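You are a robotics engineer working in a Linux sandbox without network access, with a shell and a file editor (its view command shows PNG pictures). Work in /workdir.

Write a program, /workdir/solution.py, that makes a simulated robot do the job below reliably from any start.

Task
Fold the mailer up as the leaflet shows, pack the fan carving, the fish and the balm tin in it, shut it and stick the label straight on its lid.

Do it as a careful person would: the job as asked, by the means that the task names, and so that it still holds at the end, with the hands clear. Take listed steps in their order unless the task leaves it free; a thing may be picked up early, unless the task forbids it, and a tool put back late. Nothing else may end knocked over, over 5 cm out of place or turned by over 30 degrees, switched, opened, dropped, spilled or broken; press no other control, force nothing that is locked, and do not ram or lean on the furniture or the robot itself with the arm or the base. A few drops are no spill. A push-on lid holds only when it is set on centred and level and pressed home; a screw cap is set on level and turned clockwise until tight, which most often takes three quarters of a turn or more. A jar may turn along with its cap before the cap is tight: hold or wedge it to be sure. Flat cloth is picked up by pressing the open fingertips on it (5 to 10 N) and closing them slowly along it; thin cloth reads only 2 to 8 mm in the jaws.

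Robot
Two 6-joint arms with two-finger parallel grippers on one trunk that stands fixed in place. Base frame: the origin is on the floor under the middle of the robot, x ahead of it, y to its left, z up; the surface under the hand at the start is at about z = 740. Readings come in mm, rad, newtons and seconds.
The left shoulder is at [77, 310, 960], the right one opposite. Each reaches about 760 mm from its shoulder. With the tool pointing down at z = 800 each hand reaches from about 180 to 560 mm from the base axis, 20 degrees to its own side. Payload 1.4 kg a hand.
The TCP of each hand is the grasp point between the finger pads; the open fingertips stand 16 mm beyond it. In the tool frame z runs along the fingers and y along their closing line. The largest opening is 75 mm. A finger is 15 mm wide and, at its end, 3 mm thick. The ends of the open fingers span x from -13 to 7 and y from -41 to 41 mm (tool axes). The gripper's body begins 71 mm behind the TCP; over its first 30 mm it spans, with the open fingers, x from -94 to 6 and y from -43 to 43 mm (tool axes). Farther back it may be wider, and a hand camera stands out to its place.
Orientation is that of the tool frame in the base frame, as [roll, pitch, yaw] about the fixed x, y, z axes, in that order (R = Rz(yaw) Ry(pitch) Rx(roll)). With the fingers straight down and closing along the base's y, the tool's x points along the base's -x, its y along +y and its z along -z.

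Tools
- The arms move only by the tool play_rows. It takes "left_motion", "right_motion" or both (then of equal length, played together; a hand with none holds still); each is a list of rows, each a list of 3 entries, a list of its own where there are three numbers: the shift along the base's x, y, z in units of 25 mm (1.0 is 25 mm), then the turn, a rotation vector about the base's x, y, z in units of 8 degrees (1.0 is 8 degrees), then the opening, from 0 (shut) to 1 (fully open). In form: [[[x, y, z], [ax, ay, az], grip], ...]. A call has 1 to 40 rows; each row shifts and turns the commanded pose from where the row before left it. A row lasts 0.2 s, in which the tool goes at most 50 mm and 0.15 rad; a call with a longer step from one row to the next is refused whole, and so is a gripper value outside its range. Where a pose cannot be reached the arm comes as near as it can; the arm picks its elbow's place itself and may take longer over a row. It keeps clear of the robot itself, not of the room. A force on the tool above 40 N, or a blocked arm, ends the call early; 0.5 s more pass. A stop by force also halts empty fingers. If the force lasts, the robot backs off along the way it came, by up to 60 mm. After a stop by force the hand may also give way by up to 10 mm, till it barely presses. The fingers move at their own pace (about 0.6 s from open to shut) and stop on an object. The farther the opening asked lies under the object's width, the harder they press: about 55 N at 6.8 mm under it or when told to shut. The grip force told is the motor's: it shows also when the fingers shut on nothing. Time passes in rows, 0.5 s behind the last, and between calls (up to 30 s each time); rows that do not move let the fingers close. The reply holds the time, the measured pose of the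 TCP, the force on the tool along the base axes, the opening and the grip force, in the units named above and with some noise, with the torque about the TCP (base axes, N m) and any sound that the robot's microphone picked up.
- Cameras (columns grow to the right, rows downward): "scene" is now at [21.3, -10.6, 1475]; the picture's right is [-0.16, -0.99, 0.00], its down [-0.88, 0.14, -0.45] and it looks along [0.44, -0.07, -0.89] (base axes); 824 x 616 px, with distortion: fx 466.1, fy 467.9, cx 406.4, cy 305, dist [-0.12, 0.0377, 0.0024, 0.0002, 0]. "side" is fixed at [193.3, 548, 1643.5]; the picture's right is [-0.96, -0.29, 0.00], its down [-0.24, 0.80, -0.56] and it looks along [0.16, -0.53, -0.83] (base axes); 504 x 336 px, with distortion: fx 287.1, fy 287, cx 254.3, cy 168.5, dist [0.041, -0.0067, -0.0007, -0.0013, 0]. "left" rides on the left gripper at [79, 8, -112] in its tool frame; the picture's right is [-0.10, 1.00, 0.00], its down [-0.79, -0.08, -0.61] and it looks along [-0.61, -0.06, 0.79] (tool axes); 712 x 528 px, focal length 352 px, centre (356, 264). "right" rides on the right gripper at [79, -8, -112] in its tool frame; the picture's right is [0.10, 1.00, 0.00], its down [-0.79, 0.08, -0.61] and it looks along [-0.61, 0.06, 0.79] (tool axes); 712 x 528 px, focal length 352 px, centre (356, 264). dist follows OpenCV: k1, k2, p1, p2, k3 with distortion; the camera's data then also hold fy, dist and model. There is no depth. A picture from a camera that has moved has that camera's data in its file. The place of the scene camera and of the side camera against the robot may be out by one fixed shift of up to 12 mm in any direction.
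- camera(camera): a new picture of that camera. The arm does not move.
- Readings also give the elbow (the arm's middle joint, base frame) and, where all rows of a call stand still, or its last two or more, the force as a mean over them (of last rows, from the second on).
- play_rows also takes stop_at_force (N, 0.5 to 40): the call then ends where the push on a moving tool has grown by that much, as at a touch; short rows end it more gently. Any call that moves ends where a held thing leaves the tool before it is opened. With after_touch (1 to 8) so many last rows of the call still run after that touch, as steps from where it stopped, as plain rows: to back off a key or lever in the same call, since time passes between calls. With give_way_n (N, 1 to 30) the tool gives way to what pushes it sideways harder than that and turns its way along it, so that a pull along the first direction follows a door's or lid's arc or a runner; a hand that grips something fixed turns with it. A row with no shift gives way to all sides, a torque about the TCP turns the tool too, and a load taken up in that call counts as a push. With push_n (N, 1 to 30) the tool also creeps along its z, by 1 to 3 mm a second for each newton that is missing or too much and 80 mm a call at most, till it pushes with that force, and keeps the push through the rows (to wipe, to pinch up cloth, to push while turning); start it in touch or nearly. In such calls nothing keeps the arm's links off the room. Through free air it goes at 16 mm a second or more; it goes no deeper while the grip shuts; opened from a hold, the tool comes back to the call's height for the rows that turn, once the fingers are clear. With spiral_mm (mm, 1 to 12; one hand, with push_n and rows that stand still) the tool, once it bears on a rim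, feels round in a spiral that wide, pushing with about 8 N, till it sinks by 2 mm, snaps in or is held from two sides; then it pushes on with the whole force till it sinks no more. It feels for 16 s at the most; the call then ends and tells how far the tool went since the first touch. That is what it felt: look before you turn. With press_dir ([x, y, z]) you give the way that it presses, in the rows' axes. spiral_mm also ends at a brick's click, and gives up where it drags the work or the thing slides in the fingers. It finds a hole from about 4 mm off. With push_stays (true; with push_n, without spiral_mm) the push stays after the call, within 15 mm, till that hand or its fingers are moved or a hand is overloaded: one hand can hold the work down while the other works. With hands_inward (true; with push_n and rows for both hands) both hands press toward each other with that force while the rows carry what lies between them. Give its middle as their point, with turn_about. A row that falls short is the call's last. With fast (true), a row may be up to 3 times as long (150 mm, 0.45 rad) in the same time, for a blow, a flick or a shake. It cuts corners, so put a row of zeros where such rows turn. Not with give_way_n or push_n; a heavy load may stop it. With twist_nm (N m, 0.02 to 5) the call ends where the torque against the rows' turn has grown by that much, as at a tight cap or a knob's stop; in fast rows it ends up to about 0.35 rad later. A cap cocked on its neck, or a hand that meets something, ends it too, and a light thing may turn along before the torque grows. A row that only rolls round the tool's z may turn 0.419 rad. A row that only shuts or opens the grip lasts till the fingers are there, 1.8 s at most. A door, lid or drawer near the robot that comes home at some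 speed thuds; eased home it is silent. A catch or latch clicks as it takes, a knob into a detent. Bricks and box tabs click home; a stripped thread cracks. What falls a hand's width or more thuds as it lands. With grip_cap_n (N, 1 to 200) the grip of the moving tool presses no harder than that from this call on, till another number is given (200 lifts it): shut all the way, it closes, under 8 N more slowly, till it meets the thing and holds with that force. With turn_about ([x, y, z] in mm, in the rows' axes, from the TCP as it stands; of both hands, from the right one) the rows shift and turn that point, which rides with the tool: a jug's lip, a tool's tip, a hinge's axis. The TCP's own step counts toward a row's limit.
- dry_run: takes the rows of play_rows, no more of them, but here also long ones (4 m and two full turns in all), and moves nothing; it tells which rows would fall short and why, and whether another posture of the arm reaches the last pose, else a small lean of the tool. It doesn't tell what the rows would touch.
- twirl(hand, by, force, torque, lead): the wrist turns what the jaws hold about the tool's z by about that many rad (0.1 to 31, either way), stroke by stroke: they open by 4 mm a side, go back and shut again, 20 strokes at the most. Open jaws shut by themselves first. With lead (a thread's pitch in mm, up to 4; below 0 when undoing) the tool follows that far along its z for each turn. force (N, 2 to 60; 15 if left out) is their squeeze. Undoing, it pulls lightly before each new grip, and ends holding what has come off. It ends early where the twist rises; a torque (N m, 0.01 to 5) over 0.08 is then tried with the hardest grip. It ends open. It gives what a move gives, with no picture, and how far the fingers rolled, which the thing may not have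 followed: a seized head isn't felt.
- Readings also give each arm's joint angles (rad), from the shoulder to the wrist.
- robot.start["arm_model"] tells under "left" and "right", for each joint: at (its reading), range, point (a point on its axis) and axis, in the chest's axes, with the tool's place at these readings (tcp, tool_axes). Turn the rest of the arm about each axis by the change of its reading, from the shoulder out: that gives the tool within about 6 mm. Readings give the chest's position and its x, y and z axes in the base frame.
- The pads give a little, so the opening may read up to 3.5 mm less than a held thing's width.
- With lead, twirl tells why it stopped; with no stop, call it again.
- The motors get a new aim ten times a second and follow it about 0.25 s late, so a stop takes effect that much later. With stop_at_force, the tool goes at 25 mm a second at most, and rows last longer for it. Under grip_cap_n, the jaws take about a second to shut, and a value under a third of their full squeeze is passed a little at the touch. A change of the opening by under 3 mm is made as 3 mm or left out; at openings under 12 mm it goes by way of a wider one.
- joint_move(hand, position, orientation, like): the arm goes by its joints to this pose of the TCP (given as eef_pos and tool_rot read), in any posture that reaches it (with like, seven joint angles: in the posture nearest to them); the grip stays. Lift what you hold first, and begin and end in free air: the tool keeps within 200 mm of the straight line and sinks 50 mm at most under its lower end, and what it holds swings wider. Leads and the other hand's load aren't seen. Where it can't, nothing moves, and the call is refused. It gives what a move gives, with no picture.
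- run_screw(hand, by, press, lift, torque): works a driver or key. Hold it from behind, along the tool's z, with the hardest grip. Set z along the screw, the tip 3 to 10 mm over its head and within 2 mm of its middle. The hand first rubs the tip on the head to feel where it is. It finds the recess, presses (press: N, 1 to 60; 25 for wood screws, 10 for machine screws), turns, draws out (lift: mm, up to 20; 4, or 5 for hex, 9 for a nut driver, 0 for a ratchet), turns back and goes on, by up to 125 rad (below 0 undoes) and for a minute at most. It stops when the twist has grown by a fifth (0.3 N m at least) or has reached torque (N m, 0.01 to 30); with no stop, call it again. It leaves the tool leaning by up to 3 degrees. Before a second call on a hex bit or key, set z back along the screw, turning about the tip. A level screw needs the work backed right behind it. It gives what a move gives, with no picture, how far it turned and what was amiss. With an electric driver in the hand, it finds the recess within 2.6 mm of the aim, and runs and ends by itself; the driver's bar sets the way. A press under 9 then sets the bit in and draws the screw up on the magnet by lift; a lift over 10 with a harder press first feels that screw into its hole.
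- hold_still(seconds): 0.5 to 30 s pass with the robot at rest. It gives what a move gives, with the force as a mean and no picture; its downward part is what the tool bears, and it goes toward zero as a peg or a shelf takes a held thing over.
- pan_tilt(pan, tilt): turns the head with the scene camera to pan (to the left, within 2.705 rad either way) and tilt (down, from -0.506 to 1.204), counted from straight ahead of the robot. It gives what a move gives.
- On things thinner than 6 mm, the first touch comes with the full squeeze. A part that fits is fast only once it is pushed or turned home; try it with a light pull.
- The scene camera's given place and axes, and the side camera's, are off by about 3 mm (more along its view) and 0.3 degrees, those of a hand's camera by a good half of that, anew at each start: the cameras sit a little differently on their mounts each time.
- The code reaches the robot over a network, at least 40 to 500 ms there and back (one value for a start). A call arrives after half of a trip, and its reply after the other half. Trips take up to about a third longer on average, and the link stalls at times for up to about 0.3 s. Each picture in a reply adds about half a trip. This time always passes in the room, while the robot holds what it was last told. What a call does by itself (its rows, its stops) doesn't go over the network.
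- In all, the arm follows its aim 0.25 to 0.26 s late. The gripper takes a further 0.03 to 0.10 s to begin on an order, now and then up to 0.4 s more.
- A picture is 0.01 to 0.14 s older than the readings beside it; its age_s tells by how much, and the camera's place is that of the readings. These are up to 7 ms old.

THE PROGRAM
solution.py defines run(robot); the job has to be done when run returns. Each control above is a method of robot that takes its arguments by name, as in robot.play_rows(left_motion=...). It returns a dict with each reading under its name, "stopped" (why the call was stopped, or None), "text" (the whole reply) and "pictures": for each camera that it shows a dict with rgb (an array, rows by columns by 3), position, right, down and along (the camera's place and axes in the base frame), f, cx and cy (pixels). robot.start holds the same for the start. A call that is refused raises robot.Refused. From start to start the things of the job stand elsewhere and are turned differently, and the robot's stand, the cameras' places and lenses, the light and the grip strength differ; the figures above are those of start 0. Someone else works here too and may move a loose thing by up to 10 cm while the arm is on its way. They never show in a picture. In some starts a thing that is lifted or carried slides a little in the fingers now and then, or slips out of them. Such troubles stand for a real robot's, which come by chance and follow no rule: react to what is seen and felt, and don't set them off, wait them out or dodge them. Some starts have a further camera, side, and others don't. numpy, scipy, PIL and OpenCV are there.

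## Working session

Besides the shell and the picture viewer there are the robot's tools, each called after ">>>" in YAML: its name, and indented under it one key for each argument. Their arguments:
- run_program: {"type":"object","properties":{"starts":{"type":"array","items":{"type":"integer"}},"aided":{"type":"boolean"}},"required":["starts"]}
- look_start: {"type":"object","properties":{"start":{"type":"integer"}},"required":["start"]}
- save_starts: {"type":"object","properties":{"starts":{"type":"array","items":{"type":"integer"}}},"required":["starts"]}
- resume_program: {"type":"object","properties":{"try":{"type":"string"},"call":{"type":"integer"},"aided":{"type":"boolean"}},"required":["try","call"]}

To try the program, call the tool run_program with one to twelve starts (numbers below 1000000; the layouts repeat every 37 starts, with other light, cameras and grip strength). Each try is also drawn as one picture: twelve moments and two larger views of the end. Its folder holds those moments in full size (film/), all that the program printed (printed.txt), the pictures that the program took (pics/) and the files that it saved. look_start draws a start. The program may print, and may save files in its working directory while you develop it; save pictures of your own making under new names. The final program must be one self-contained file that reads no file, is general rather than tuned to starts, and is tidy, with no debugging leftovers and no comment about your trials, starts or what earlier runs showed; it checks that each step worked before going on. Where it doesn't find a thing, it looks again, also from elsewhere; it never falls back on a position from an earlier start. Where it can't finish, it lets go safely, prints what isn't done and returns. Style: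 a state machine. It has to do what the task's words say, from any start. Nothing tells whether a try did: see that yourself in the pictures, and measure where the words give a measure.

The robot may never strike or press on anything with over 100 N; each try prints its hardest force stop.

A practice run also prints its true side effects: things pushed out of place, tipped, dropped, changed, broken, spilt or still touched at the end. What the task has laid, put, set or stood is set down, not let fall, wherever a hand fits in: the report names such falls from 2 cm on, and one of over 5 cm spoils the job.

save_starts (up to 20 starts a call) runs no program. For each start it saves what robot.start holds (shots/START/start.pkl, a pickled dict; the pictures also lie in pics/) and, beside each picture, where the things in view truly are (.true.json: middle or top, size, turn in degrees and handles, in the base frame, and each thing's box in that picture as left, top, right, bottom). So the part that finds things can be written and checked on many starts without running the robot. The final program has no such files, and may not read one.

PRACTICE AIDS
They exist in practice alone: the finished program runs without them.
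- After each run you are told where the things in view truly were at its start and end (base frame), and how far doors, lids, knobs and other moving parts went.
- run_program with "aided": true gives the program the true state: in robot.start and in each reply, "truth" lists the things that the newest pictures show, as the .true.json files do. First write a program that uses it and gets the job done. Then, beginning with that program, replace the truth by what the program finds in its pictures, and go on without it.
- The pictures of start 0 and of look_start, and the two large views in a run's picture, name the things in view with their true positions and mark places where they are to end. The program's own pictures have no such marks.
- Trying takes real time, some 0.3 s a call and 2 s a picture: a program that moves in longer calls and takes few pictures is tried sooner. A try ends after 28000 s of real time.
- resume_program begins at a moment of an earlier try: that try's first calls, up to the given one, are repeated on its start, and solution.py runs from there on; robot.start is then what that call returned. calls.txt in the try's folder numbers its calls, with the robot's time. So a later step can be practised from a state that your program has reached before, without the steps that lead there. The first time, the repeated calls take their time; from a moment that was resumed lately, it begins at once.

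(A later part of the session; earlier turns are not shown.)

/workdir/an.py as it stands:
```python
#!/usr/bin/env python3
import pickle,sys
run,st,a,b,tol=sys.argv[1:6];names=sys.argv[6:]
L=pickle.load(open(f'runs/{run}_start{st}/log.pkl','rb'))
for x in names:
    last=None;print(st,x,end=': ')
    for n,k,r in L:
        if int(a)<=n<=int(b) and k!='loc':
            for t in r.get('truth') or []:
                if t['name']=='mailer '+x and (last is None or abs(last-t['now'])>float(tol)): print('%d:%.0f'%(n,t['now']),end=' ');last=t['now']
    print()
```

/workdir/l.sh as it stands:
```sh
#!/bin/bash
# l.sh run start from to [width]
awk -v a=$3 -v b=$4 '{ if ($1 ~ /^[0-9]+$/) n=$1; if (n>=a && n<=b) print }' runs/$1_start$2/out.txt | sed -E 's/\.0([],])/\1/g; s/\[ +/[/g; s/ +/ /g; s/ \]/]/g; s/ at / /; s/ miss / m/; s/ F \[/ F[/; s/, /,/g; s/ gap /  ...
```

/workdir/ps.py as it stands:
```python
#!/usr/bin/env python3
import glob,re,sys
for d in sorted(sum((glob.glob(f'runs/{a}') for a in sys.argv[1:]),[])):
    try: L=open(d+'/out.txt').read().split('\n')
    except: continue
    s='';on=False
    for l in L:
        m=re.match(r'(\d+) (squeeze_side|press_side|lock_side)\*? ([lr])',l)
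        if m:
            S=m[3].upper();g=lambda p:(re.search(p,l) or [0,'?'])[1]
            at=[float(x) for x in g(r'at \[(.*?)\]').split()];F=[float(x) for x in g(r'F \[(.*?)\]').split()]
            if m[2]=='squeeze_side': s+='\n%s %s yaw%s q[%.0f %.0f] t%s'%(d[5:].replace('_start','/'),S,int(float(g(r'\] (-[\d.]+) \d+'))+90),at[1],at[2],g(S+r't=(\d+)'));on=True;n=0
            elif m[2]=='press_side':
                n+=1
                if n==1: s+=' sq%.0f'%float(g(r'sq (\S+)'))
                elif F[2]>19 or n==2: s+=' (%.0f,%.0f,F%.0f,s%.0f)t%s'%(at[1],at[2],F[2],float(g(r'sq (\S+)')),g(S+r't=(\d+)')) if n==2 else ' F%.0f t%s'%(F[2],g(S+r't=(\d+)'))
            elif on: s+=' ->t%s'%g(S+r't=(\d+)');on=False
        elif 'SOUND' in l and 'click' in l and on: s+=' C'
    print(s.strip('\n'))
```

```bash
cd /workdir; cat dev/full.py; cat f.sh; ./pin.py '087_*'; ./ps.py '087_*'
```

```text
MAX_SETBACKS=3
_pin=pin_front_ear;_first=[1]
def pin_front_ear(hand,heading):
    k=int(SPY.start['right_eef_pos'][0]*10)%5
    if _first and _first.pop() and k<2: heading+=(4,-4)[k];note('!! forced heading',heading)
    snap('right');note('  heading',heading)
    return _pin(hand,heading)
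#!/bin/bash
# f.sh run start from to [drop-regex] [width]
./l.sh $1 $2 $3 $4 300 | sed -E "s/ (${5:-XX})=[-0-9]+//g; s/ t[0-9]+ / /; /SEE/! s/\.[0-9]?//g" | cut -c1-${6:-135}
087/11 y   4 tilt0 F90 Rfe90 mu3 -0/16/88 1/20/86 3/18/85
087/11 y   2 tilt0 F88 Rfe90 mu1 -1/13/84 1/16/82
087/11 y   2 tilt1 F89 Rfe90 mu-1 -1/14/84 -2/13/88 -2/13/89 -2/21/89 2/27/86 | roll B85 tilt2 OK90
087/14 y  -2 tilt1 F89 Rfe86 mu1 0/14/87 -1/13/90 -2/12/92 -2/13/92 -1/10/92 -1/13/92 1/22/90 | roll B90 tilt2 OK90
087/25 y  -1 tilt1 F90 Rfe94 mu2 2/12/88 3/19/88 5/21/87
087/25 y  -1 tilt1 F90 Rfe95 mu2 1/15/88 3/19/87 5/20/86
087/25 y  -2 tilt1 F89 Rfe96 mu1 -1/13/84 1/17/82
087/25 y   1 tilt0 F89 Rfe96 mu2 1/13/86 2/19/85 4/20/84
087/25 y  -1 tilt0 F89 Rfe96 mu1 -1/13/84 1/17/82
087/25 y   1 tilt1 F88 Rfe94 mu-0 1/14/85 0/15/88 -1/14/91 -1/22/92 2/28/89 | roll B89 tilt2 OK90
087/28 y-101 tilt1 F88 Rfe92 mu-0 1/12/88 -0/9/91 -0/13/92 1/9/92 3/26/90 | roll B90 tilt1 OK88
087/31 y-102 tilt0 F89 Rfe89 mu2 2/11/88 1/16/91 2/20/90
087/31 y-102 tilt1 F88 Rfe88 mu3 2/14/90 2/16/91 3/18/90
087/31 y-101 tilt1 F87 Rfe89 mu2 2/15/91 2/15/92 2/13/92 4/11/92
087/31 y-100 tilt1 F88 Rfe88 mu3 2/14/91 2/17/92 5/17/90
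087/31 y -99 tilt1 F88 Rfe88 mu2 2/17/92 2/16/92 4/19/91
087/31 y-101 tilt1 F88 Rfe86 mu0 0/13/92 -0/14/92 1/11/92 1/12/92 2/11/92 5/23/90 | roll B90 tilt2 OK81
087/32 y -48 tilt1 F89 Rfe92 mu1 -0/15/88 -2/14/92 -1/15/92 -1/17/92 3/21/90 | roll B90 tilt2 OK81
087/34 y -49 tilt0 F89 Rfe92 mu4 4/16/88 4/22/89 6/18/88
087/34 y -48 tilt0 F89 Rfe92 mu4 4/16/88 5/20/88 7/18/87
087/34 y -47 tilt0 F89 Rfe92 mu3 3/12/86 3/19/86 5/20/85
087/34 y -48 tilt0 F89 Rfe93 mu-0 2/8/85 4/17/84
087/34 y -48 tilt0 F89 Rfe93 mu0 0/15/85 3/16/83
087/34 y -47 tilt2 F89 Rfe93 mu0 3/15/86 2/15/89 2/13/92 1/14/92 3/24/91 7/27/88 | roll B88 tilt2 OK84
087/35 y -47 tilt0 F89 Rfe94 mu2 4/14/87 3/18/90 5/16/89
087/35 y -45 tilt0 F89 Rfe94 mu3 3/16/90 2/19/90 5/19/89
087/35 y -44 tilt1 F88 Rfe94 mu0 2/16/90 1/17/92 2/14/92 2/12/92 3/12/92 5/24/91 | roll B91 tilt1 OK88
087/39 y   2 tilt0 F90 Rfe92 mu4 3/9/89 2/18/91 4/18/90
087/39 y   3 tilt1 F89 Rfe92 mu6 3/15/92 3/21/91 6/20/90
087/39 y   3 tilt1 F88 Rfe92 mu2 2/11/90 1/17/92 2/14/92 2/11/92 5/25/91 | roll B91 tilt2 OK84
087/47 y   5 tilt0 F90 Rfe90 mu2 2/14/88 2/21/90 3/18/88
087/47 y   5 tilt0 F89 Rfe91 mu2 2/11/88 2/17/87 4/17/86
087/47 y   6 tilt1 F89 Rfe92 mu0 2/14/86 0/14/90 -0/12/92 -0/16/92 1/23/92 4/26/89 | roll B89 tilt2 OK90
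 SETBACK SETBACK
087/53 y   7 tilt1 F89 Rfe95 mu1 3/16/87 2/14/91 2/18/92 2/19/92 3/22/92 6/27/89 | roll B89 tilt2 OK89
087/67 y   4 tilt1 F89 Rfe93 mu-2 2/12/88 -0/14/91 -0/16/92 0/10/92 0/19/92 3/26/90 | roll B90 tilt2 OK89
087/11 L yaw1 q[95 24] t57 sq6 (98,13,F29,s6)t76 C F28 t80 F30 t80 F30 t87 F33 t90 F32 t90 ->t90
087/11 R yaw1 q[91 26] t56 sq6 (93,14,F28,s7)t72 F28 t78 C F29 t80 F31 t82 F32 t88 F34 t90 F34 t90 ->t89
087/14 L yaw-2 q[95 24] t56 sq6 (97,13,F28,s5)t73 F28 t79 F30 t83 F31 t87 F34 t90 F34 t90 F34 t90 F34 t90 F35 t90 F34 t90 F34 t90 F34 t90 F34 t90 F34 t90 F35 t90 F34 t90 F34 t90 F34 t90 F35 t90 ->t90
087/14 R yaw1 q[87 28] t73 sq6 C (88,14,F21,s4)t86 F21 t87 F26 t89 F25 t89 F25 t89 F26 t89 F28 t89 F32 t89 F33 t89 F33 t89 ->t89
087/25 L yaw3 q[97 24] t56 sq6 (99,14,F29,s6)t74 C F28 t80 F31 t80 F31 t81 F32 t88 F34 t90 F34 t90 ->t90
087/25 R yaw2 q[93 24] t56 sq6 C (97,13,F28,s5)t80 F31 t80 F30 t87 F32 t90 F31 t91 ->t90
087/28 L yaw0 q[94 24] t56 sq5 (97,13,F26,s4)t67 F26 t71 F27 t74 C F28 t84 F28 t84 F32 t85 F34 t87 F33 t88 ->t88
087/28 R yaw2 q[94 23] t56 sq5 C (97,13,F32,s5)t85 F31 t88 ->t88
087/31 L yaw0 q[95 26] t56 sq6 (97,13,F27,s6)t71 F27 t74 F27 t76 F27 t78 C F29 t80 F33 t81 F32 t82 ->t81
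087/31 R yaw2 q[93 24] t56 sq6 (96,12,F30,s6)t73 F31 t75 C F31 t80 F32 t80 F30 t81 ->t81
087/32 L yaw0 q[94 25] t55 sq6 (96,14,F26,s4)t68 F26 t73 F25 t79 C F28 t80 F29 t80 F34 t81 F33 t81 ->t81
087/32 R yaw1 q[93 24] t56 sq6 C (96,14,F28,s5)t80 F29 t84 F30 t86 F33 t88 F32 t90 ->t90
087/34 L yaw2 q[93 25] t56 sq6 (97,14,F26,s4)t65 F28 t68 C F30 t80 F32 t82 F32 t82 F33 t84 F33 t84 ->t84
087/34 R yaw2 q[94 23] t57 sq6 C (97,12,F34,s6)t85 F33 t88 ->t88
087/35 L yaw2 q[93 25] t56 sq6 C (96,14,F27,s5)t80 F28 t80 F27 t83 F27 t86 F29 t90 F33 t90 F33 t90 ->t89
087/35 R yaw2 q[94 23] t56 sq6 C (96,12,F29,s5)t80 F31 t82 F32 t83 F31 t84 ->t84
087/39 L yaw1 q[98 25] t56 sq5 (100,14,F27,s5)t77 C F29 t80 F27 t80 F33 t82 F32 t84 ->t84
087/39 R yaw1 q[94 25] t57 sq5 (97,12,F27,s4)t77 C F28 t80 F30 t80 F30 t81 F32 t84 F31 t86 ->t85
087/47 L yaw1 q[93 23] t56 sq6 (96,12,F28,s5)t76 C F30 t80 F31 t80 F32 t83 F35 t90 F35 t90 ->t90
087/47 R yaw3 q[94 26] t56 sq5 (97,14,F28,s4)t70 C F27 t81 F30 t81 F33 t85 F32 t88 ->t88
087/53 L yaw-1 q[95 24] t56 sq6 C (97,14,F27,s6)t80 F27 t80 F27 t81 F29 t83 F28 t85 F31 t88 F32 t90 F37 t90 F37 t90 ->t89
087/53 R yaw2 q[92 24] t57 sq6 C (96,12,F31,s6)t82 F31 t88 F33 t91 F33 t91 ->t90
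087/67 L yaw-2 q[96 23] t56 sq6 C (99,14,F29,s5)t81 F32 t84 F32 t87 F34 t89 F34 t91 ->t90
087/67 R yaw2 q[92 25] t56 sq6 C (96,12,F28,s5)t80 F32 t80 F31 t84 F33 t91 F33 t91 ->t90
```

```bash
cd /workdir; grep -n "Setback\|STATE\|^!!" runs/087_start53/out.txt | head -50; head -c 1500 runs/087_start53/out.txt
```

```text
98:!! Setback in crease_flaps: the right front ear hinge does not stay folded
163:!! Setback in crease_flaps: the right front ear hinge does not stay folded
664:!! The mailer is packed, shut and labelled.
6 fly r t10 at [299.9 450.7 179.8] miss [-0.1  0.7 -0.2] F [ 3.5 -1.6  0.8] p0 gap 74.9 | [290.0, -20.0, 741.0] -90.0 0 
== saved 8 -> survey_arms t11
36 touch_down l t49 at [ 0.3 81.1  9.3] miss [ 0.3  1.1 -0.5] F [-3.   1.5  1.9] p0 gap 7.9 | [290.0, -20.0, 741.0] -90.0 0 
38 touch_down l t50 at [ 0.9 80.7  1.8] miss [ 0.9  0.7 -0.5] F [-0.4 -0.1  2.2] p0 gap 7.9 | [290.0, -20.0, 741.0] -90.0 0 
40 touch_down l t52 at [ 0.7 80.8  0.3] miss [ 0.7  0.8 -0.8] F [-1.   0.5  2.1] p0 gap 7.9 | [290.0, -20.0, 741.0] -90.0 0 
42 touch_down l t53 at [ 0.9 81.  -0.9] miss [ 0.9  1.  -0.6] F [-1.7  1.1  3.8] p0 gap 7.9 | [290.0, -20.0, 741.0] -90.0 0 
44 touch_down l t54 at [ 0.8 81.2 -1.1] miss [0.8 1.2 0.5] F [-0.5  0.   6. ] p0 gap 7.9 | [290.0, -20.0, 741.0] -90.0 0 
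46 touch_down l t56 at [ 0.7 81.2 -1.3] miss [0.7 1.2 1.6] F [-1.   0.6  8.5] p0 gap 7.9 | [290.0, -20.0, 741.0] -90.0 0 
79 touch_down r t99 at [ 0.1 78.  10.6] miss [ 0.1 -2.   0.8] F [-2.6 -1.   1.7] p0 gap 7.9 | [290.0, -20.0, 741.0] -90.0 0 
81 touch_down r t101 at [ 1.3 77.5  4.7] miss [ 1.3 -2.5  3.7] F [ 0.6  0.8 11.1] p0 gap 7.9 | [290.0, -20.0, 741.0] -90.0 0 
87 SEE label 0.82 at 426 -317 6 err [ 0.3 -0.8  0.5]  h 75.0
== saved 87 -> square_blank t108
== saved 87 -> crease_flaps t108
89 crease_flaps* r t112 at [  2.7 198.5 111.8] miss [ 2.7 -1.5  1.8] F [ 2.4 -0.3  1.4] p1 gap 0.0 | [290.0, -20.0, 741.0] -90.0 0 
91 crease_flaps* l t118 at [-15.1  47.8  90.6] miss [-0.1 -0.2  0.6] F [ 1.9 -1.   0.6] p3 gap 
```

```bash
cd /workdir; for s in 11 14 25 28 31 32 34 35 39 47 53 67; do echo -n "$s: "; grep -h "  heading" runs/087_start$s/out.txt | awk '{printf "%s ", $NF}'; echo; done; ./f.sh 087 53 120 260 'XX' 170 | head -120
```

```text
11: -3.1 -5.4 -0.8 
14: 0.7 
25: -4.8 -3.1 1.5 -5.3 3.7 -1.8 
28: 0.1 
31: -3.3 3.0 -1.6 5.2 -3.8 1.7 
32: -0.1 
34: -4.1 -2.4 2.2 -4.6 4.4 -1.1 
35: 5.1 3.4 -1.2 
39: 5.9 4.2 -0.4 
47: -3.4 2.9 -1.7 
53: -1.8 
67: -1.3 
121 lift_by_edge r [-42 189 85] m[1 -2 -0] F[-1 1 -3] p1 g73 | [290,-21,741] -90 0 Ri=2 Rt=-2
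123 start_side r [-21 326 120] m[-1 -3 0] F[-3 0 -0] p-0 g73 | [290,-21,741] -90 0 Ri=2 Rt=-2
124 LOC 303 -22 -0 moved [-0 -0] err [0 1 -0] [43] 
125 FIT right inner=6/2;
127 start_side* r [-31 247 69] m[-1 -2 -0] F[-0 -1 2] p-0 g73 | [290,-21,741] -90 0 Ri=2 Rt=-2
130 start_side r [-46 247 46] m[-2 -2 1] F[-0 -0 1] p-0 g73 | [291,-21,741] -90 0 Ri=2 Rt=-2
132 feel_edge r [-44 257 20] m[-0 -2 0] F[-0 -0 2] p0 g73 | [291,-21,741] -90 0 Ri=2 Rt=-2
134 touch_down r [-44 257 7] m[-0 -2 0] F[0 -0 2] p0 g73 | [291,-21,741] -90 0 Ri=2 Rt=-2
136 touch_down r [-44 257 -1] m[-0 -2 -0] F[0 0 2] p0 g73 | [291,-21,741] -90 0 Ri=2 Rt=-2
138 touch_down r [-44 257 -2] m[-0 -2 0] F[-2 0 9] p0 g73 | [291,-21,741] -90 0 Ri=2 Rt=-2
140 touch_down r [-44 258 -2] m[-0 -2 1] F[-0 0 14] p-0 g72 | [291,-21,741] -90 0 Ri=2 Rt=-2
142 feel_edge r [-44 253 -2] m[-0 0 2] F[0 -10 9] p-0 g73 | [291,-21,741] -90 0 Ri=3 Rt=-2
144 feel_edge r [-44 253 -1] m[-0 0 2] F[-0 -9 1] p-0 g73 | [291,-21,741] -90 0 Ri=3 Rt=-2
146 feel_edge r [-44 253 -1] m[-0 0 1] F[1 -6 -2] p-0 g73 | [291,-21,741] -90 0 Ri=3 Rt=-2
148 feel_edge r [-44 253 -0] m[-0 0 1] F[0 -6 -3] p-0 g73 | [291,-21,741] -90 0 Ri=3 Rt=-2
152 lift_by_edge r [-42 183 73] m[2 1 -4] F[-3 -3 -0] p0 g73 | [291,-21,741] -90 0 Ri=64 Ro=11 Rt=13
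154 lift_by_edge r [-41 193 87] m[2 1 0] F[0 -0 -2] p1 g73 | [291,-21,741] -90 0 Ri=56 Ro=15 Rt=10
156 start_side r [-19 326 120] m[0 -3 0] F[-3 0 -0] p0 g73 | [291,-21,741] -90 0 Ri=30 Rt=-1
157 LOC 304 -23 -0 moved [1 -1] err [1 0 -0] [46] 
158 FIT right inner=30/30;
160 crease_ear* r [-82 157 79] m[1 -3 -0] F[-2 -2 0] p-14 g60 | [291,-21,741] -90 0 Ri=30 Rt=-1
162 feel_edge r [-85 158 20] m[-1 -1 0] F[0 0 1] p-14 g60 | [291,-21,741] -90 0 Ri=30 Rt=-1
164 touch_down r [-83 156 7] m[0 -2 -0] F[0 0 0] p-14 g60 | [291,-21,741] -90 0 Ri=30 Rt=-1
166 touch_down r [-84 157 0] m[-0 -2 1] F[2 0 7] p-14 g60 | [291,-21,741] -90 0 Ri=30 Rt=-1
168 feel_edge r [-86 132 1] m[-2 -19 3] F[-2 -4 5] p-15 g60 | [291,-21,741] -90 0 Ri=30 Rt=-1
170 lift_by_edge r [-71 96 44] m[12 -18 -6] F[-2 -1 1] p-11 g60 | [291,-22,741] -90 0 Rt=-1
172 lift_by_edge r [-82 122 57] m[1 -2 0] F[2 2 -1] p-14 g60 | [291,-22,741] -90 0 Ri=30 Rt=-1
174 crease_ear r [-83 78 42] m[0 -3 0] F[1 -0 1] p-15 g30 | [291,-22,741] -90 0 Rt=-1
176 crease_ear r [-80 50 7] m[3 -4 0] F[-3 -2 2] p-15 g19 | [291,-22,741] -90 0 Rt=-1
178 crease_ear r [-82 125 91] m[1 -4 1] F[0 -1 -2] p-14 g19 | [291,-22,741] -90 0 Ri=30 Rt=-1
179 LOC 303 -23 -0 moved [-0 0] err [0 1 -0] [41] 
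180 FIT right front ear=3/0;
182 crease_ear* r [-84 157 81] m[-0 -2 1] F[-3 -2 0] p-14 g59 | [291,-22,741] -90 0 Ri=30 Rt=-1
184 feel_edge r [-86 157 22] m[-2 -1 2] F[0 -0 1] p-14 g59 | [291,-22,741] -90 0 Ri=30 Rt=-1
186 touch_down r [-83 157 8] m[0 -2 1] F[0 -0 2] p-14 g59 | [291,-22,741] -90 0 Ri=30 Rt=-1
188 touch_down r [-83 156 0] m[0 -3 2] F[2 0 10] p-14 g59 | [291,-22,741] -90 0 Ri=30 Rt=-1
190 feel_edge r [-88 136 1] m[-4 -15 4] F[3 -2 4] p-16 g60 | [291,-22,741] -90 0 Ri=30 Rt=-1
192 lift_by_edge r [-72 95 45] m[11 -18 -5] F[-3 -2 1] p-11 g59 | [291,-22,741] -90 0 Rt=-1
194 lift_by_edge r [-83 122 58] m[0 -2 0] F[2 2 -2] p-14 g59 | [291,-22,741] -90 0 Rt=-1
196 crease_ear r [-83 78 43] m[0 -3 1] F[-0 -0 0] p-15 g30 | [291,-22,741] -90 0 Rt=-1
198 crease_ear r [-82 51 7] m[1 -3 0] F[-2 -2 2] p-15 g20 | [291,-23,741] -90 0 Rt=-1
200 crease_ear r [-82 126 90] m[1 -4 0] F[0 0 -2] p-14 g20 | [291,-23,741] -90 0 Ri=30 Rt=-1
201 LOC 303 -23 -0 moved [0 -0] err [0 1 -0] [41] 
202 FIT right front ear=2/0;
204 crease_ear* r [-84 156 81] m[-0 -3 1] F[-4 -2 0] p-14 g60 | [291,-23,741] -90 0 Ri=30 Rt=-1
206 feel_edge r [-87 158 21] m[-3 -1 1] F[0 -0 1] p-14 g60 | [291,-23,741] -90 0 Ri=30 Rt=-1
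208 touch_down r [-84 156 7] m[-0 -2 0] F[0 0 1] p-14 g60 | [291,-23,741] -90 0 Ri=30 Rt=-1
210 touch_down r [-84 156 1] m[-0 -2 2] F[2 1 8] p-14 g60 | [291,-23,741] -90 0 Ri=30 Rt=-1
212 feel_edge r [-87 134 1] m[-3 -18 4] F[-0 -3 1] p-15 g60 | [291,-23,741] -90 0 Ri=30 Rt=-1
214 feel_edge r [-84 126 2] m[-0 -26 3] F[-0 -1 -1] p-15 g60 | [291,-23,741] -90 0 Ri=30 Rt=-1
216 lift_by_edge r [-72 96 46] m[11 -18 -5] F[-3 -2 0] p-11 g60 | [291,-23,741] -90 0 Rt=-1
218 lift_by_edge r [-84 122 58] m[-0 -2 0] F[1 1 -2] p-14 g60 | [291,-23,741] -90 0 Rt=-1
220 crease_ear r [-83 78 43] m[1 -3 1] F[-2 -3 1] p-15 g29 | [291,-23,741] -90 0 Rt=-1
222 crease_ear r [-82 51 9] m[1 -3 2] F[-1 -0 1] p-15 g19 | [291,-23,741] -90 0 Rt=-1
224 crease_ear r [-83 125 92] m[0 -4 2] F[0 -0 -2] p-14 g19 | [291,-23,741] -90 0 Ri=30 Rt=-1
225 LOC 304 -24 -0 moved [0 -0] err [0 1 -0] [40] 
226 FIT right front ear=2/0;
228 crease_ear* r [-84 157 82] m[-0 -2 2] F[-3 -2 -0] p-14 g60 | [292,-23,741] -90 0 Ri=30 Rt=-1
230 feel_edge r [-87 158 22] m[-3 -0 2] F[0 0 2] p-14 g60 | [292,-23,741] -90 0 Ri=30 Rt=-1
232 touch_down r [-84 157 8] m[-0 -2 1] F[0 -0 2] p-14 g60 | [292,-23,741] -90 0 Ri=30 Rt=-1
234 touch_down r [-84 156 0] m[-0 -2 3] F[3 0 10] p-14 g59 | [292,-23,741] -90 0 Ri=30 Rt=-1
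236 feel_edge r [-87 134 2] m[-3 -18 5] F[-0 -3 5] p-15 g60 | [292,-23,741] -90 0 Ri=30 Rt=-1
238 lift_by_edge r [-72 96 45] m[12 -18 -5] F[-2 -3 1] p-11 g60 | [292,-24,741] -90 0 Rt=-1
240 lift_by_edge r [-83 122 58] m[0 -2 0] F[2 2 -1] p-14 g60 | [292,-24,741] -90 0 Rt=-1
242 crease_ear r [-84 79 43] m[0 -3 1] F[-2 -2 2] p-15 g30 | [292,-24,741] -90 0 Rt=-1
244 crease_ear r [-83 51 9] m[0 -3 2] F[-1 -2 1] p-15 g20 | [292,-24,741] -90 0 Rt=-1
246 crease_ear r [-83 126 91] m[0 -4 1] F[0 -0 -1] p-14 g20 | [292,-24,741] -90 0 Ri=30 Rt=-1
247 LOC 304 -24 -0 moved [-0 -0] err [0 1 -0] [41] 
248 FIT right front ear=3/0;
!! Setback in crease_flaps: the right front ear hinge does not stay folded
== saved 248 -> recover t314
250 let_go l [286 20 3] m[0 -1 1] F[-2 5 13] p3 g73 | [292,-24,741] -90 0 Ri=30 Rt=-1
252 let_go l [287 18 151] m[0 -3 1] F[0 1 -2] p2 g73 | [292,-24,741] -90 0 Ri=30 Rt=-1
254 let_go l [285 161 150] m[-0 -0 0] F[0 -1 -0] p3 g73 | [292,-24,741] -90 0 Ri=30 Rt=-1
256 let_go r [216 140 95] m[-2 -1 1] F[3 0 -1] p-14 g36 | [292,-24,741] -90 0 Ri=30 Rt=-1
258 let_go r [219 138 165] m[0 -3 1] F[0 0 -1] p-14 g36 | [292,-24,741] -90 0 Ri=30 Rt=-1
260 let_go r [217 279 165] m[-1 -2 1] F[0 -0 -1] p-14 g36 | [292,-24,741] -90 0 Ri=30 Rt=-1
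```

```bash
cd /workdir; ./f.sh 087 53 100 120 'XX' 150; echo ...; ./f.sh 087 53 260 440 'XX' 150 | grep -v "crease_ear r\|lift_by_edge\|let_go" | head -90
```

```text
101 feel_edge r [-45 257 21] m[-1 -2 1] F[-0 0 1] p-0 g73 | [290,-20,741] -90 0 
103 touch_down r [-44 256 8] m[-0 -3 1] F[-0 -0 1] p0 g73 | [290,-20,741] -90 0 
105 touch_down r [-44 256 -1] m[-0 -4 0] F[-0 0 2] p0 g73 | [290,-20,741] -90 0 
107 touch_down r [-43 256 -2] m[0 -3 1] F[0 -0 8] p0 g73 | [290,-20,741] -90 0 
109 touch_down r [-44 256 -2] m[0 -3 2] F[0 0 14] p0 g73 | [290,-20,741] -90 0 
111 feel_edge r [-44 253 -2] m[-0 0 3] F[-1 -10 13] p-0 g73 | [290,-20,741] -90 0 
113 feel_edge r [-44 252 -1] m[-0 -0 2] F[-1 -11 0] p-0 g73 | [290,-20,741] -90 0 
115 feel_edge r [-43 252 -1] m[0 -0 2] F[-1 -10 -1] p-0 g73 | [290,-20,741] -90 0 
119 lift_by_edge r [-39 177 72] m[4 -4 -4] F[-2 -2 0] p1 g73 | [290,-20,741] -90 0 Ri=2 Rt=-2
...
262 recover* l [299 449 179] m[-0 -0 -0] F[-3 -2 -1] p-0 g73 | [292,-24,741] -90 0 Ri=30 Rt=-1
264 recover* r [301 448 181] m[1 -1 1] F[-3 3 -1] p1 g36 | [292,-24,741] -90 0 Ri=30 Rt=-1
265 FIT
== saved 265 -> square_blank t342
== saved 265 -> crease_flaps t342
267 crease_flaps* r [1 197 113] m[1 -2 3] F[1 -0 2] p0 g0 | [292,-24,741] -90 0 Ri=30 Rt=-1
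269 crease_flaps* l [-14 48 90] m[0 0 0] F[-1 2 1] p3 g73 | [292,-24,741] -90 0 Ri=30 Rt=-1
271 press_down l [-17 49 0] m[-2 1 -1] F[-4 7 29] p2 g73 | [292,-24,741] -90 0 Ri=30 Rt=-1
272 LOC 305 -26 -0 moved [0 -0] err [1 0 -0] [46] 
274 crease_ear* r [-86 159 82] m[-2 -0 2] F[0 -0 1] p-14 g60 | [292,-24,741] -90 0 Ri=30 Rt=-1
276 feel_edge r [-87 158 21] m[-3 -1 1] F[0 -0 1] p-14 g60 | [292,-24,741] -90 0 Ri=30 Rt=-1
278 touch_down r [-85 156 8] m[-1 -3 1] F[0 -0 2] p-14 g60 | [292,-24,741] -90 0 Ri=30 Rt=-1
280 touch_down r [-85 156 0] m[-1 -3 2] F[2 0 10] p-14 g60 | [292,-24,741] -90 0 Ri=30 Rt=-1
282 feel_edge r [-88 133 1] m[-4 -18 4] F[-1 -4 6] p-15 g60 | [292,-24,741] -90 0 Ri=30 Rt=-1
293 LOC 304 -26 -0 moved [-0 0] err [0 1 -0] [41] 
294 FIT right front ear=2/0;
296 crease_ear* r [-85 156 81] m[-1 -3 1] F[-2 -2 0] p-14 g60 | [292,-25,741] -90 0 Ri=30 Rt=-1
298 feel_edge r [-86 158 22] m[-2 -1 2] F[-0 0 1] p-14 g60 | [292,-25,741] -90 0 Ri=30 Rt=-1
300 touch_down r [-85 157 8] m[-1 -2 1] F[-0 -0 1] p-14 g60 | [292,-25,741] -90 0 Ri=30 Rt=-1
302 touch_down r [-84 156 0] m[-0 -2 3] F[0 0 10] p-14 g60 | [292,-25,741] -90 0 Ri=30 Rt=-1
304 feel_edge r [-88 135 1] m[-4 -17 4] F[-0 -4 7] p-16 g60 | [292,-25,741] -90 0 Ri=30 Rt=-1
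315 LOC 305 -26 -0 moved [0 -0] err [0 1 -0] [41] 
316 FIT right front ear=0/0;
318 crease_ear* r [-84 156 81] m[-0 -3 1] F[-3 -2 0] p-14 g59 | [293,-26,741] -90 0 Ri=30 Rt=-1
320 feel_edge r [-86 157 22] m[-2 -1 2] F[0 0 1] p-14 g59 | [293,-26,741] -90 0 Ri=30 Rt=-1
322 touch_down r [-85 156 8] m[-1 -2 1] F[-0 -0 2] p-14 g59 | [293,-26,741] -90 0 Ri=30 Rt=-1
324 touch_down r [-85 156 0] m[-1 -2 3] F[1 0 10] p-14 g59 | [293,-26,741] -90 0 Ri=30 Rt=-1
326 feel_edge r [-87 133 1] m[-3 -19 4] F[-1 -3 6] p-15 g59 | [293,-26,741] -90 0 Ri=30 Rt=-1
337 LOC 305 -27 -0 moved [0 -1] err [0 1 -0] [41] 
338 FIT right front ear=4/0;
340 crease_ear* r [-86 157 81] m[-2 -2 1] F[-3 -2 0] p-14 g60 | [293,-27,741] -90 0 Ri=30 Rt=-1
342 feel_edge r [-87 158 22] m[-3 -0 2] F[0 -0 0] p-14 g60 | [293,-27,741] -90 0 Ri=30 Rt=-1
344 touch_down r [-85 157 8] m[-1 -2 1] F[0 -0 2] p-14 g60 | [293,-27,741] -90 0 Ri=30 Rt=-1
346 touch_down r [-85 157 0] m[-1 -2 3] F[2 0 11] p-14 g60 | [293,-27,741] -90 0 Ri=30 Rt=-1
348 feel_edge r [-88 135 1] m[-4 -17 4] F[-0 -3 5] p-15 g60 | [293,-27,741] -90 0 Ri=30 Rt=-1
359 LOC 305 -28 -1 moved [0 -0] err [0 1 -0] [41] 
360 FIT right front ear=4/0;
!! Setback in crease_flaps: the right front ear hinge does not stay folded
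== saved 360 -> recover t480
374 recover* l [300 449 179] m[0 -0 -0] F[-3 -2 -2] p-0 g73 | [293,-28,741] -90 0 Ri=30 Rt=-1
376 recover* r [299 449 181] m[-0 -0 1] F[-3 2 -2] p1 g35 | [293,-28,741] -90 0 Ri=30 Rt=-1
377 FIT
== saved 377 -> square_blank t508
== saved 377 -> crease_flaps t508
379 crease_flaps* r [-1 199 111] m[-1 -0 1] F[4 0 -1] p0 g0 | [293,-28,741] -90 0 Ri=30 Rt=-1
381 crease_flaps* l [-14 47 91] m[0 -0 1] F[0 0 1] p3 g73 | [293,-28,741] -90 0 Ri=30 Rt=-1
383 press_down l [-17 48 0] m[-2 0 -0] F[-6 9 28] p2 g73 | [293,-28,741] -90 0 Ri=30 Rt=-1
384 LOC 306 -29 -1 moved [0 0] err [0 0 -0] [46] 
386 crease_ear* r [-86 160 82] m[-2 -0 2] F[0 -0 1] p-14 g60 | [293,-28,741] -90 0 Ri=29 Rt=-1
388 feel_edge r [-88 158 23] m[-4 -1 3] F[0 -0 1] p-14 g60 | [293,-28,741] -90 0 Ri=29 Rt=-1
390 touch_down r [-86 157 8] m[-2 -2 1] F[-0 0 2] p-14 g60 | [293,-28,741] -90 0 Ri=29 Rt=-1
392 touch_down r [-87 158 -1] m[-3 -1 1] F[-0 0 2] p-14 g60 | [293,-28,741] -90 0 Ri=29 Rt=-1
394 touch_down r [-87 158 -1] m[-3 -1 2] F[-0 -1 8] p-14 g60 | [293,-28,741] -90 0 Ri=29 Rt=-1
396 touch_down r [-87 157 -1] m[-3 -1 3] F[2 -0 13] p-14 g60 | [293,-28,741] -90 0 Ri=29 Rt=-1
398 feel_edge r [-87 154 -1] m[-3 1 4] F[2 -11 8] p-14 g61 | [293,-28,741] -90 0 Ri=29 Rt=-1
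400 feel_edge r [-87 154 -1] m[-3 1 4] F[4 -7 -0] p-14 g61 | [293,-28,741] -90 0 Ri=29 Rt=-1
402 feel_edge r [-86 154 -0] m[-2 1 3] F[3 -6 -3] p-14 g61 | [293,-28,741] -90 0 Ri=29 Rt=-1
413 LOC 306 -29 -1 moved [-0 -0] err [0 1 -0] [41] 
414 FIT right front ear=92/95;
416 crease_flaps r [-0 168 106] m[-0 -1 1] F[0 0 -2] p1 g19 | [294,-29,741] -90 0 Rfe=95 Ri=29 Rt=-1
418 crease_flaps l [47 46 19] m[2 -1 -0] F[-3 2 1] p3 g73 | [294,-29,741] -90 0 Rfe=95 Ri=29 Rt=-1
420 press_down l [43 48 0] m[-1 0 -0] F[-7 6 24] p2 g73 | [294,-29,741] -90 0 Rfe=95 Ri=29 Rt=-1
421 LOC 307 -31 -1 moved [1 -1] err [1 0 -0] [44] 
423 crease_ear* r [86 159 82] m[-1 -0 2] F[-5 -2 -0] p0 g59 | [294,-29,742] -90 0 Ri=29 Rt=-1
425 feel_edge r [83 159 22] m[-4 0 2] F[0 -0 1] p0 g59 | [294,-29,742] -90 0 Ri=29 Rt=-1
427 touch_down r [86 158 8] m[-1 -0 1] F[-0 -0 2] p1 g59 | [294,-29,742] -91 0 Ri=29 Rt=-1
429 touch_down r [86 158 -0] m[-1 -0 1] F[1 -0 3] p0 g59 | [294,-29,742] -91 0 Ri=29 Rt=-1
431 touch_down r [86 158 -1] m[-1 -0 2] F[-2 -1 8] p0 g59 | [294,-29,742] -91 0 Ri=29 Rt=-1
433 touch_down r [86 158 -1] m[-1 -0 3] F[-2 -1 10] p0 g59 | [294,-29,742] -91 0 Ri=29 Rt=-1
435 feel_edge r [85 150 -0] m[-2 -2 5] F[-3 -10 6] p-0 g60 | [294,-29,742] -91 0 Ri=29 Rt=-1
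 NEAR 441 right feeder 10 step 4/20 body
```

```bash
cd /workdir; cat dev/harness.py 2>/dev/null | head -150; ls dev; cat mk.py
```

```text
bot1.py
bot2.py
cam.py
data.py
debug.py
e1.py
e2.py
e3.py
fake.py
flat.py
full.py
kin.py
lib0.py
off.py
p1.py
reach.py
replay.py
tipforce.py
v1.py
v2.py
v3.py
v4.py
v5.py
v6.py
v7.py
v8.py
v9.py
w1.py
w2.py
w3.py
x1.py
x2.py
x3.py
x4.py
x5.py
x6.py
x7.py
x8.py
#!/usr/bin/env python3
# mk.py experiment [run:start:call ...]
import sys,glob,json
s=''.join(open(f).read() for f in sorted(glob.glob('/workdir/src/*.py')))+open('/workdir/dev/debug.py').read()
s+='RESUMES=[\n'
for a in sys.argv[2:]:
    r,st,c=map(int,a.split(':'));f=f'/workdir/runs/{r:03d}_start{st}/state_{c}.pkl'
    tj=json.load(open(glob.glob(f'/workdir/shots/{st%37}/pics/*scene.true.json')[0]));tj=tj if isinstance(tj,list) else tj['things']
    s+=f"({st},{c},{open(f,'rb').read()!r},{ {t['name']:t for t in tj if not t['name'].startswith('mailer')}!r}),\n"
s+=']\n'
for e in sys.argv[1].split('+'): s+=open(f'/workdir/dev/{e}.py').read()
compile(s,'s','exec');open('/workdir/solution.py','w').write(s)
```

```bash
cd /workdir; grep -n "saved.*crease_tuck\|Setback\|saved.*crease_wings" runs/087_start32/out.txt; a=$(grep "saved.*-> crease_tuck" runs/087_start32/out.txt | head -1 | awk '{print $3}'); ./f.sh 087 32 $a $((a+110)) 'Lfe|Rfe|Lbe|Rbe|Li|Ri|Lo|Ro' 160
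```

```text
430:== saved 779 -> crease_tuck t847
450:!! Setback in crease_tuck: the tuck flap does not fold
461:== saved 832 -> crease_tuck t918
467:== saved 841 -> crease_wings t934
779 LOC 352 -15 -0 moved [-0 1] err [-0 -0 0] [50] 
 THING fan carving [14 -35] yaw 73 tilt 0 [743,759] 
 THING fish [11 10] yaw 93 tilt 0 [743,760] 
 THING balm tin [2 49] yaw 0 tilt 0 [743,759] 
== saved 779 -> crease_tuck t847
781 hold_lid* l [19 210 164] m[-0 0 -1] F[-3 -3 0] p-1 g50 | [345,-7,741] -91 0 B=89 Lt=76 L=-1
783 hold_lid l [57 70 146] m[-5 0 -3] F[3 0 0] p-2 g50 | [345,-7,741] -91 0 B=89 F=90 Lt=76 L=-1
785 hold_lid l [61 70 147] m[-1 0 -2] F[-1 0 -0] p-1 g2 | [343,-7,742] -91 0 B=90 F=90 Lt=76
787 crease_tuck l [61 70 147] m[-2 0 -3] F[2 0 1] p-1 g2 | [343,-6,742] -91 0 B=90 F=90 Lt=76 L=-1
788 LOC 350 -14 -0 moved [-1 0] err [-0 -1 0] [47] 
790 start_tuck* r [39 171 278] m[-0 1 -1] F[-2 0 -2] p0 g50 | [343,-6,742] -91 0 B=90 Lt=76 L=-1
792 start_tuck r [62 14 233] m[-1 -0 1] F[-5 -2 -2] p0 g50 | [343,-6,742] -91 0 B=90 Lt=76 L=-1
794 start_tuck r [65 14 232] m[2 -0 0] F[-5 -2 0] p1 g2 | [343,-6,742] -91 0 B=90 Lt=76 L=-1 T=1
796 start_tuck r [25 16 208] m[0 1 -0] F[-3 -3 6] p71 g2 | [345,-4,746] -91 4 B=90 Lt=76 L=4 Rt=90 T=69
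798 start_tuck r [38 15 224] m[0 0 -2] F[-2 -1 0] p39 g2 | [345,-6,742] -91 0 B=90 Lt=76 T=38
800 start_tuck r [38 15 225] m[0 0 -1] F[-2 -2 -2] p39 g30 | [345,-6,742] -91 0 B=90 Lt=76 T=35
802 start_tuck r [16 15 270] m[0 0 1] F[2 1 -1] p39 g30 | [344,-6,742] -91 0 B=90 Lt=76 T=35
803 LOC 351 -13 -0 moved [0 1] err [-0 -0 0] [42] 
805 fold_tuck* r [30 171 278] m[0 1 -1] F[-4 1 -2] p1 g11 | [344,-6,742] -91 0 B=90 Lt=76 T=35
807 fold_tuck r [49 16 242] m[-0 0 -0] F[1 -0 2] p1 g34 | [344,-6,741] -91 0 B=90 Lt=76 T=35
809 fold_tuck r [22 16 227] m[-4 0 -2] F[2 0 2] p-1 g56 | [344,-6,741] -91 0 B=90 Lt=76 T=55
811 fold_tuck r [19 12 211] m[6 -3 4] F[2 0 9] p2 g70 | [345,-5,742] -92 0 B=90 Lt=76 L=1 T=67
813 fold_tuck r [24 8 190] m[10 -8 9] F[0 -3 19] p3 g70 | [346,-5,742] -93 1 B=90 Lt=76 L=2 T=90
815 fold_tuck r [19 1 179] m[-1 -14 14] F[-3 -1 19] p-1 g62 | [347,-5,750] -92 7 B=90 Lt=76 L=11 T=100
!! Setback in crease_tuck: the tuck flap does not fold
== saved 815 -> recover t893
817 let_go l [418 55 143] m[-0 1 -5] F[2 1 1] p1 g18 | [367,-14,741] -88 0 B=90 Lt=76 L=4 Rt=90 T=121
819 let_go l [420 194 148] m[1 1 -0] F[-4 -2 0] p1 g18 | [375,-13,741] -83 0 B=90 Lt=76 L=4 Rt=90 T=118
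821 let_go l [418 194 217] m[-1 0 -0] F[0 1 -2] p2 g18 | [375,-13,741] -83 0 B=90 Lt=76 L=4 Rt=90 T=118
823 let_go r [412 33 158] m[-0 0 -2] F[0 0 0] p3 g75 | [375,-13,741] -83 0 B=90 Lt=76 L=1 Rt=90 T=69
825 let_go r [416 33 229] m[2 1 -0] F[0 0 -2] p4 g75 | [375,-13,741] -83 0 B=90 Lt=76 L=1 Rt=90 T=69
827 let_go r [415 175 229] m[2 2 -0] F[-2 0 -2] p4 g75 | [375,-13,741] -83 0 Lt=76 L=1 Rt=90 T=69
829 recover* l [300 450 179] m[0 0 -0] F[4 2 1] p0 g18 | [375,-13,741] -83 0 B=90 L=1 Rt=90 T=69
831 recover* r [299 450 180] m[-0 -0 0] F[3 -2 -0] p-0 g75 | [375,-13,741] -83 0 Rt=90
832 FIT tuck=72/69?;
== saved 832 -> crease_tuck t918
834 hold_lid* l [19 211 163] m[-0 1 -1] F[-1 0 1] p19 g50 | [375,-13,741] -83 0 B=90 Lt=76 L=1 T=69
836 hold_lid l [60 71 148] m[-3 1 -1] F[-0 0 2] p18 g50 | [375,-13,741] -83 0 B=90 F=90 Lt=76 L=1 T=69
838 hold_lid l [62 70 148] m[-0 0 -1] F[-3 0 1] p20 g2 | [373,-13,742] -83 0 B=90 F=90 Lt=76 L=-1 T=69
840 crease_tuck l [62 70 148] m[-0 0 -2] F[-5 0 4] p19 g2 | [373,-13,742] -83 0 B=90 F=90 Lt=76 L=-1 T=69
841 LOC 380 -20 7 moved [0 -0] err [0 0 -0] [48] 
== saved 841 -> crease_wings t934
843 fold_wing* r [-0 210 151] m[-0 0 1] F[-5 2 0] p-8 g5 | [373,-13,742] -83 0 B=90 Lt=76 L=-1 T=69
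845 fold_wing r [84 135 129] m[-2 1 -0] F[6 -2 -1] p-22 g5 | [373,-13,742] -83 0 Lt=76 L=-1 Rt=89 T=69
847 fold_wing r [48 54 128] m[-2 2 -1] F[-7 -1 3] p-20 g13 | [372,-14,742] -84 0 B=90 Lt=76 L=-1 Rw=164 Rt=89 T=69
849 fold_wing r [57 54 128] m[-3 2 -1] F[-7 -1 2] p-21 g6 | [371,-13,742] -84 0 B=90 Lt=76 L=-1 Rw=172 Rt=89 T=69
851 crease_wings r [57 55 126] m[-3 3 -3] F[-7 -1 8] p-21 g6 | [371,-13,742] -84 0 B=90 Lt=76 L=-1 Rw=172 Rt=89 T=69
853 crease_wings l [62 72 146] m[-1 2 -3] F[-2 0 -1] p19 g30 | [372,-12,742] -85 0 B=90 Lt=76 L=-1 Rw=172 Rt=89 T=69
855 crease_wings l [64 191 164] m[0 1 -1] F[-1 -2 1] p20 g30 | [373,-11,742] -85 0 B=90 L=-1 Rw=172 Rt=89 T=69
856 LOC 381 -18 6 moved [0 1] err [0 -0 -0] [45] 
858 fold_wing* l [-1 211 149] m[-1 1 -0] F[3 2 -1] p16 g6 | [373,-11,742] -85 0 B=90 L=-1 Rw=172 Rt=89 T=69
860 fold_wing l [81 135 128] m[-5 1 -1] F[4 0 -2] p16 g6 | [374,-11,742] -85 0 B=90 Lt=76 L=-1 Rw=172 Rt=89 T=69
862 fold_wing l [52 53 128] m[1 1 -1] F[-6 4 1] p18 g14 | [374,-11,742] -86 0 Lw=164 Lt=76 L=-1 Rw=172 Rt=89 T=69
 NEAR 864 left card 8 step 0/5 finger tuck
864 fold_wing l [62 54 128] m[1 2 -1] F[-5 1 1] p16 g7 | [374,-10,742] -86 0 Lw=172 Lt=76 L=-1 Rw=172 Rt=89 T=65
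 NEAR 866 left card 8 step 0/4 finger tuck
866 crease_wings l [62 54 128] m[1 2 -1] F[-4 1 0] p17 g7 | [374,-10,742] -86 0 Lw=172 Lt=76 L=-1 Rw=172 Rt=89 T=65
868 leave_wing l [34 191 169] m[0 1 -0] F[-3 -3 0] p17 g73 | [375,-10,742] -86 0 B=90 Lw=98 L=-1 Rw=172 Rt=89 T=65
870 leave_wing r [33 190 170] m[-0 0 -0] F[3 -0 -1] p-9 g74 | [376,-8,741] -85 0 Lw=98 Lt=76 Rw=104 Rt=89
871 LOC 383 -14 5 moved [2 3] err [-0 0 0] [45] 
== saved 871 -> shut_lid t977
873 fold_tuck* r [30 169 279] m[-0 -0 -0] F[1 -0 -1] p-1 g11 | [376,-8,741] -85 0 Lw=98 Lt=76 L=-1 Rw=104 T=65
875 fold_tuck r [48 6 242] m[-1 1 -0] F[7 2 2] p-5 g32 | [376,-8,741] -85 0 Lw=98 Lt=76 L=-1 Rw=104 T=65
877 fold_tuck r [22 8 229] m[-6 3 -2] F[7 3 2] p-6 g54 | [376,-8,741] -85 0 Lw=98 Lt=76 L=-1 Rw=104 Rt=89 T=65
879 fold_tuck r [10 7 211] m[-5 2 -3] F[7 1 1] p-6 g67 | [376,-8,741] -85 0 B=90 Lw=98 Lt=76 L=1 Rw=104 Rt=89 T=74
881 fold_tuck r [7 7 189] m[-4 2 -3] F[0 -0 1] p-6 g71 | [376,-8,741] -85 0 B=90 Lw=98 Lt=76 L=2 Rw=104 Rt=89 T=95
883 fold_tuck r [9 9 176] m[-4 4 -1] F[-0 -1 4] p-5 g71 | [376,-8,741] -85 0 B=90 Lw=98 Lt=76 L=2 Rw=104 Rt=89 T=108
885 lower_lid r [-4 6 162] m[-2 1 -2] F[1 0 4] p-4 g45 | [376,-8,741] -85 0 B=91 F=90 Lw=98 Lt=76 L=13 Rw=103 Rt=89 T=114
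887 lower_lid r [-33 6 132] m[-0 1 -0] F[3 0 3] p4 g50 | [377,-8,741] -85 0 B=91 F=90 Lw=98 Lt=76 L=34 Rw=103 Rt=89 T=114
889 lower_lid r [-50 6 88] m[-2 1 -1] F[-0 0 4] p28 g50 | [380,-6,741] -85 0 F=90 Lw=98 Lt=76 L=59 Rw=103 Rt=89 T=113
```

```bash
cd /workdir; for s in 32 34 39; do echo $s; ./an.py 087 $s 300 1000 1.5 "left wall top" | tail -15; done; grep "saved" runs/087_start32/out.txt | awk '{printf "%s %s; ", $3,$5}'; echo;  grep "saved" runs/087_start34/out.txt | awk '{printf "%s %s; ", $3,$5}'
```

```text
32
32 left wall top: 300:0 327:16 331:12 333:2 477:6 481:2 483:5 490:13 494:37 500:55 502:58 504:68 506:73 508:79 516:81 593:80 772:77 887:76 
34
34 left wall top: 300:1 505:6 509:1 511:4 518:12 522:34 524:36 528:56 530:58 532:65 534:68 536:80 540:82 544:84 586:83 628:81 848:79 
39
39 left wall top: 300:-0 437:4 441:0 443:2 450:10 452:14 454:35 460:56 462:58 464:77 466:80 470:82 472:84 514:82 564:80 797:78 
6 survey_arms; 87 square_blank; 130 crease_flaps; 396 raise_back; 424 raise_front; 448 pin_ears; 473 lock_left_side; 529 lock_right_side; 595 pack; 763 check_packing; 779 crease_tuck; 815 recover; 832 crease_tuck; 841 crease_wings; 871 shut_lid; 904 fetch_label; 918 stick_label; 938 press_label; 959 finish; 959 None; 
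6 survey_arms; 83 square_blank; 126 crease_flaps; 326 raise_back; 354 raise_front; 378 pin_ears; 501 lock_left_side; 557 lock_right_side; 617 pack; 772 check_packing; 788 crease_tuck; 829 crease_wings; 859 shut_lid; 914 fetch_label; 928 stick_label; 948 press_label; 969 finish; 969 None; 
```

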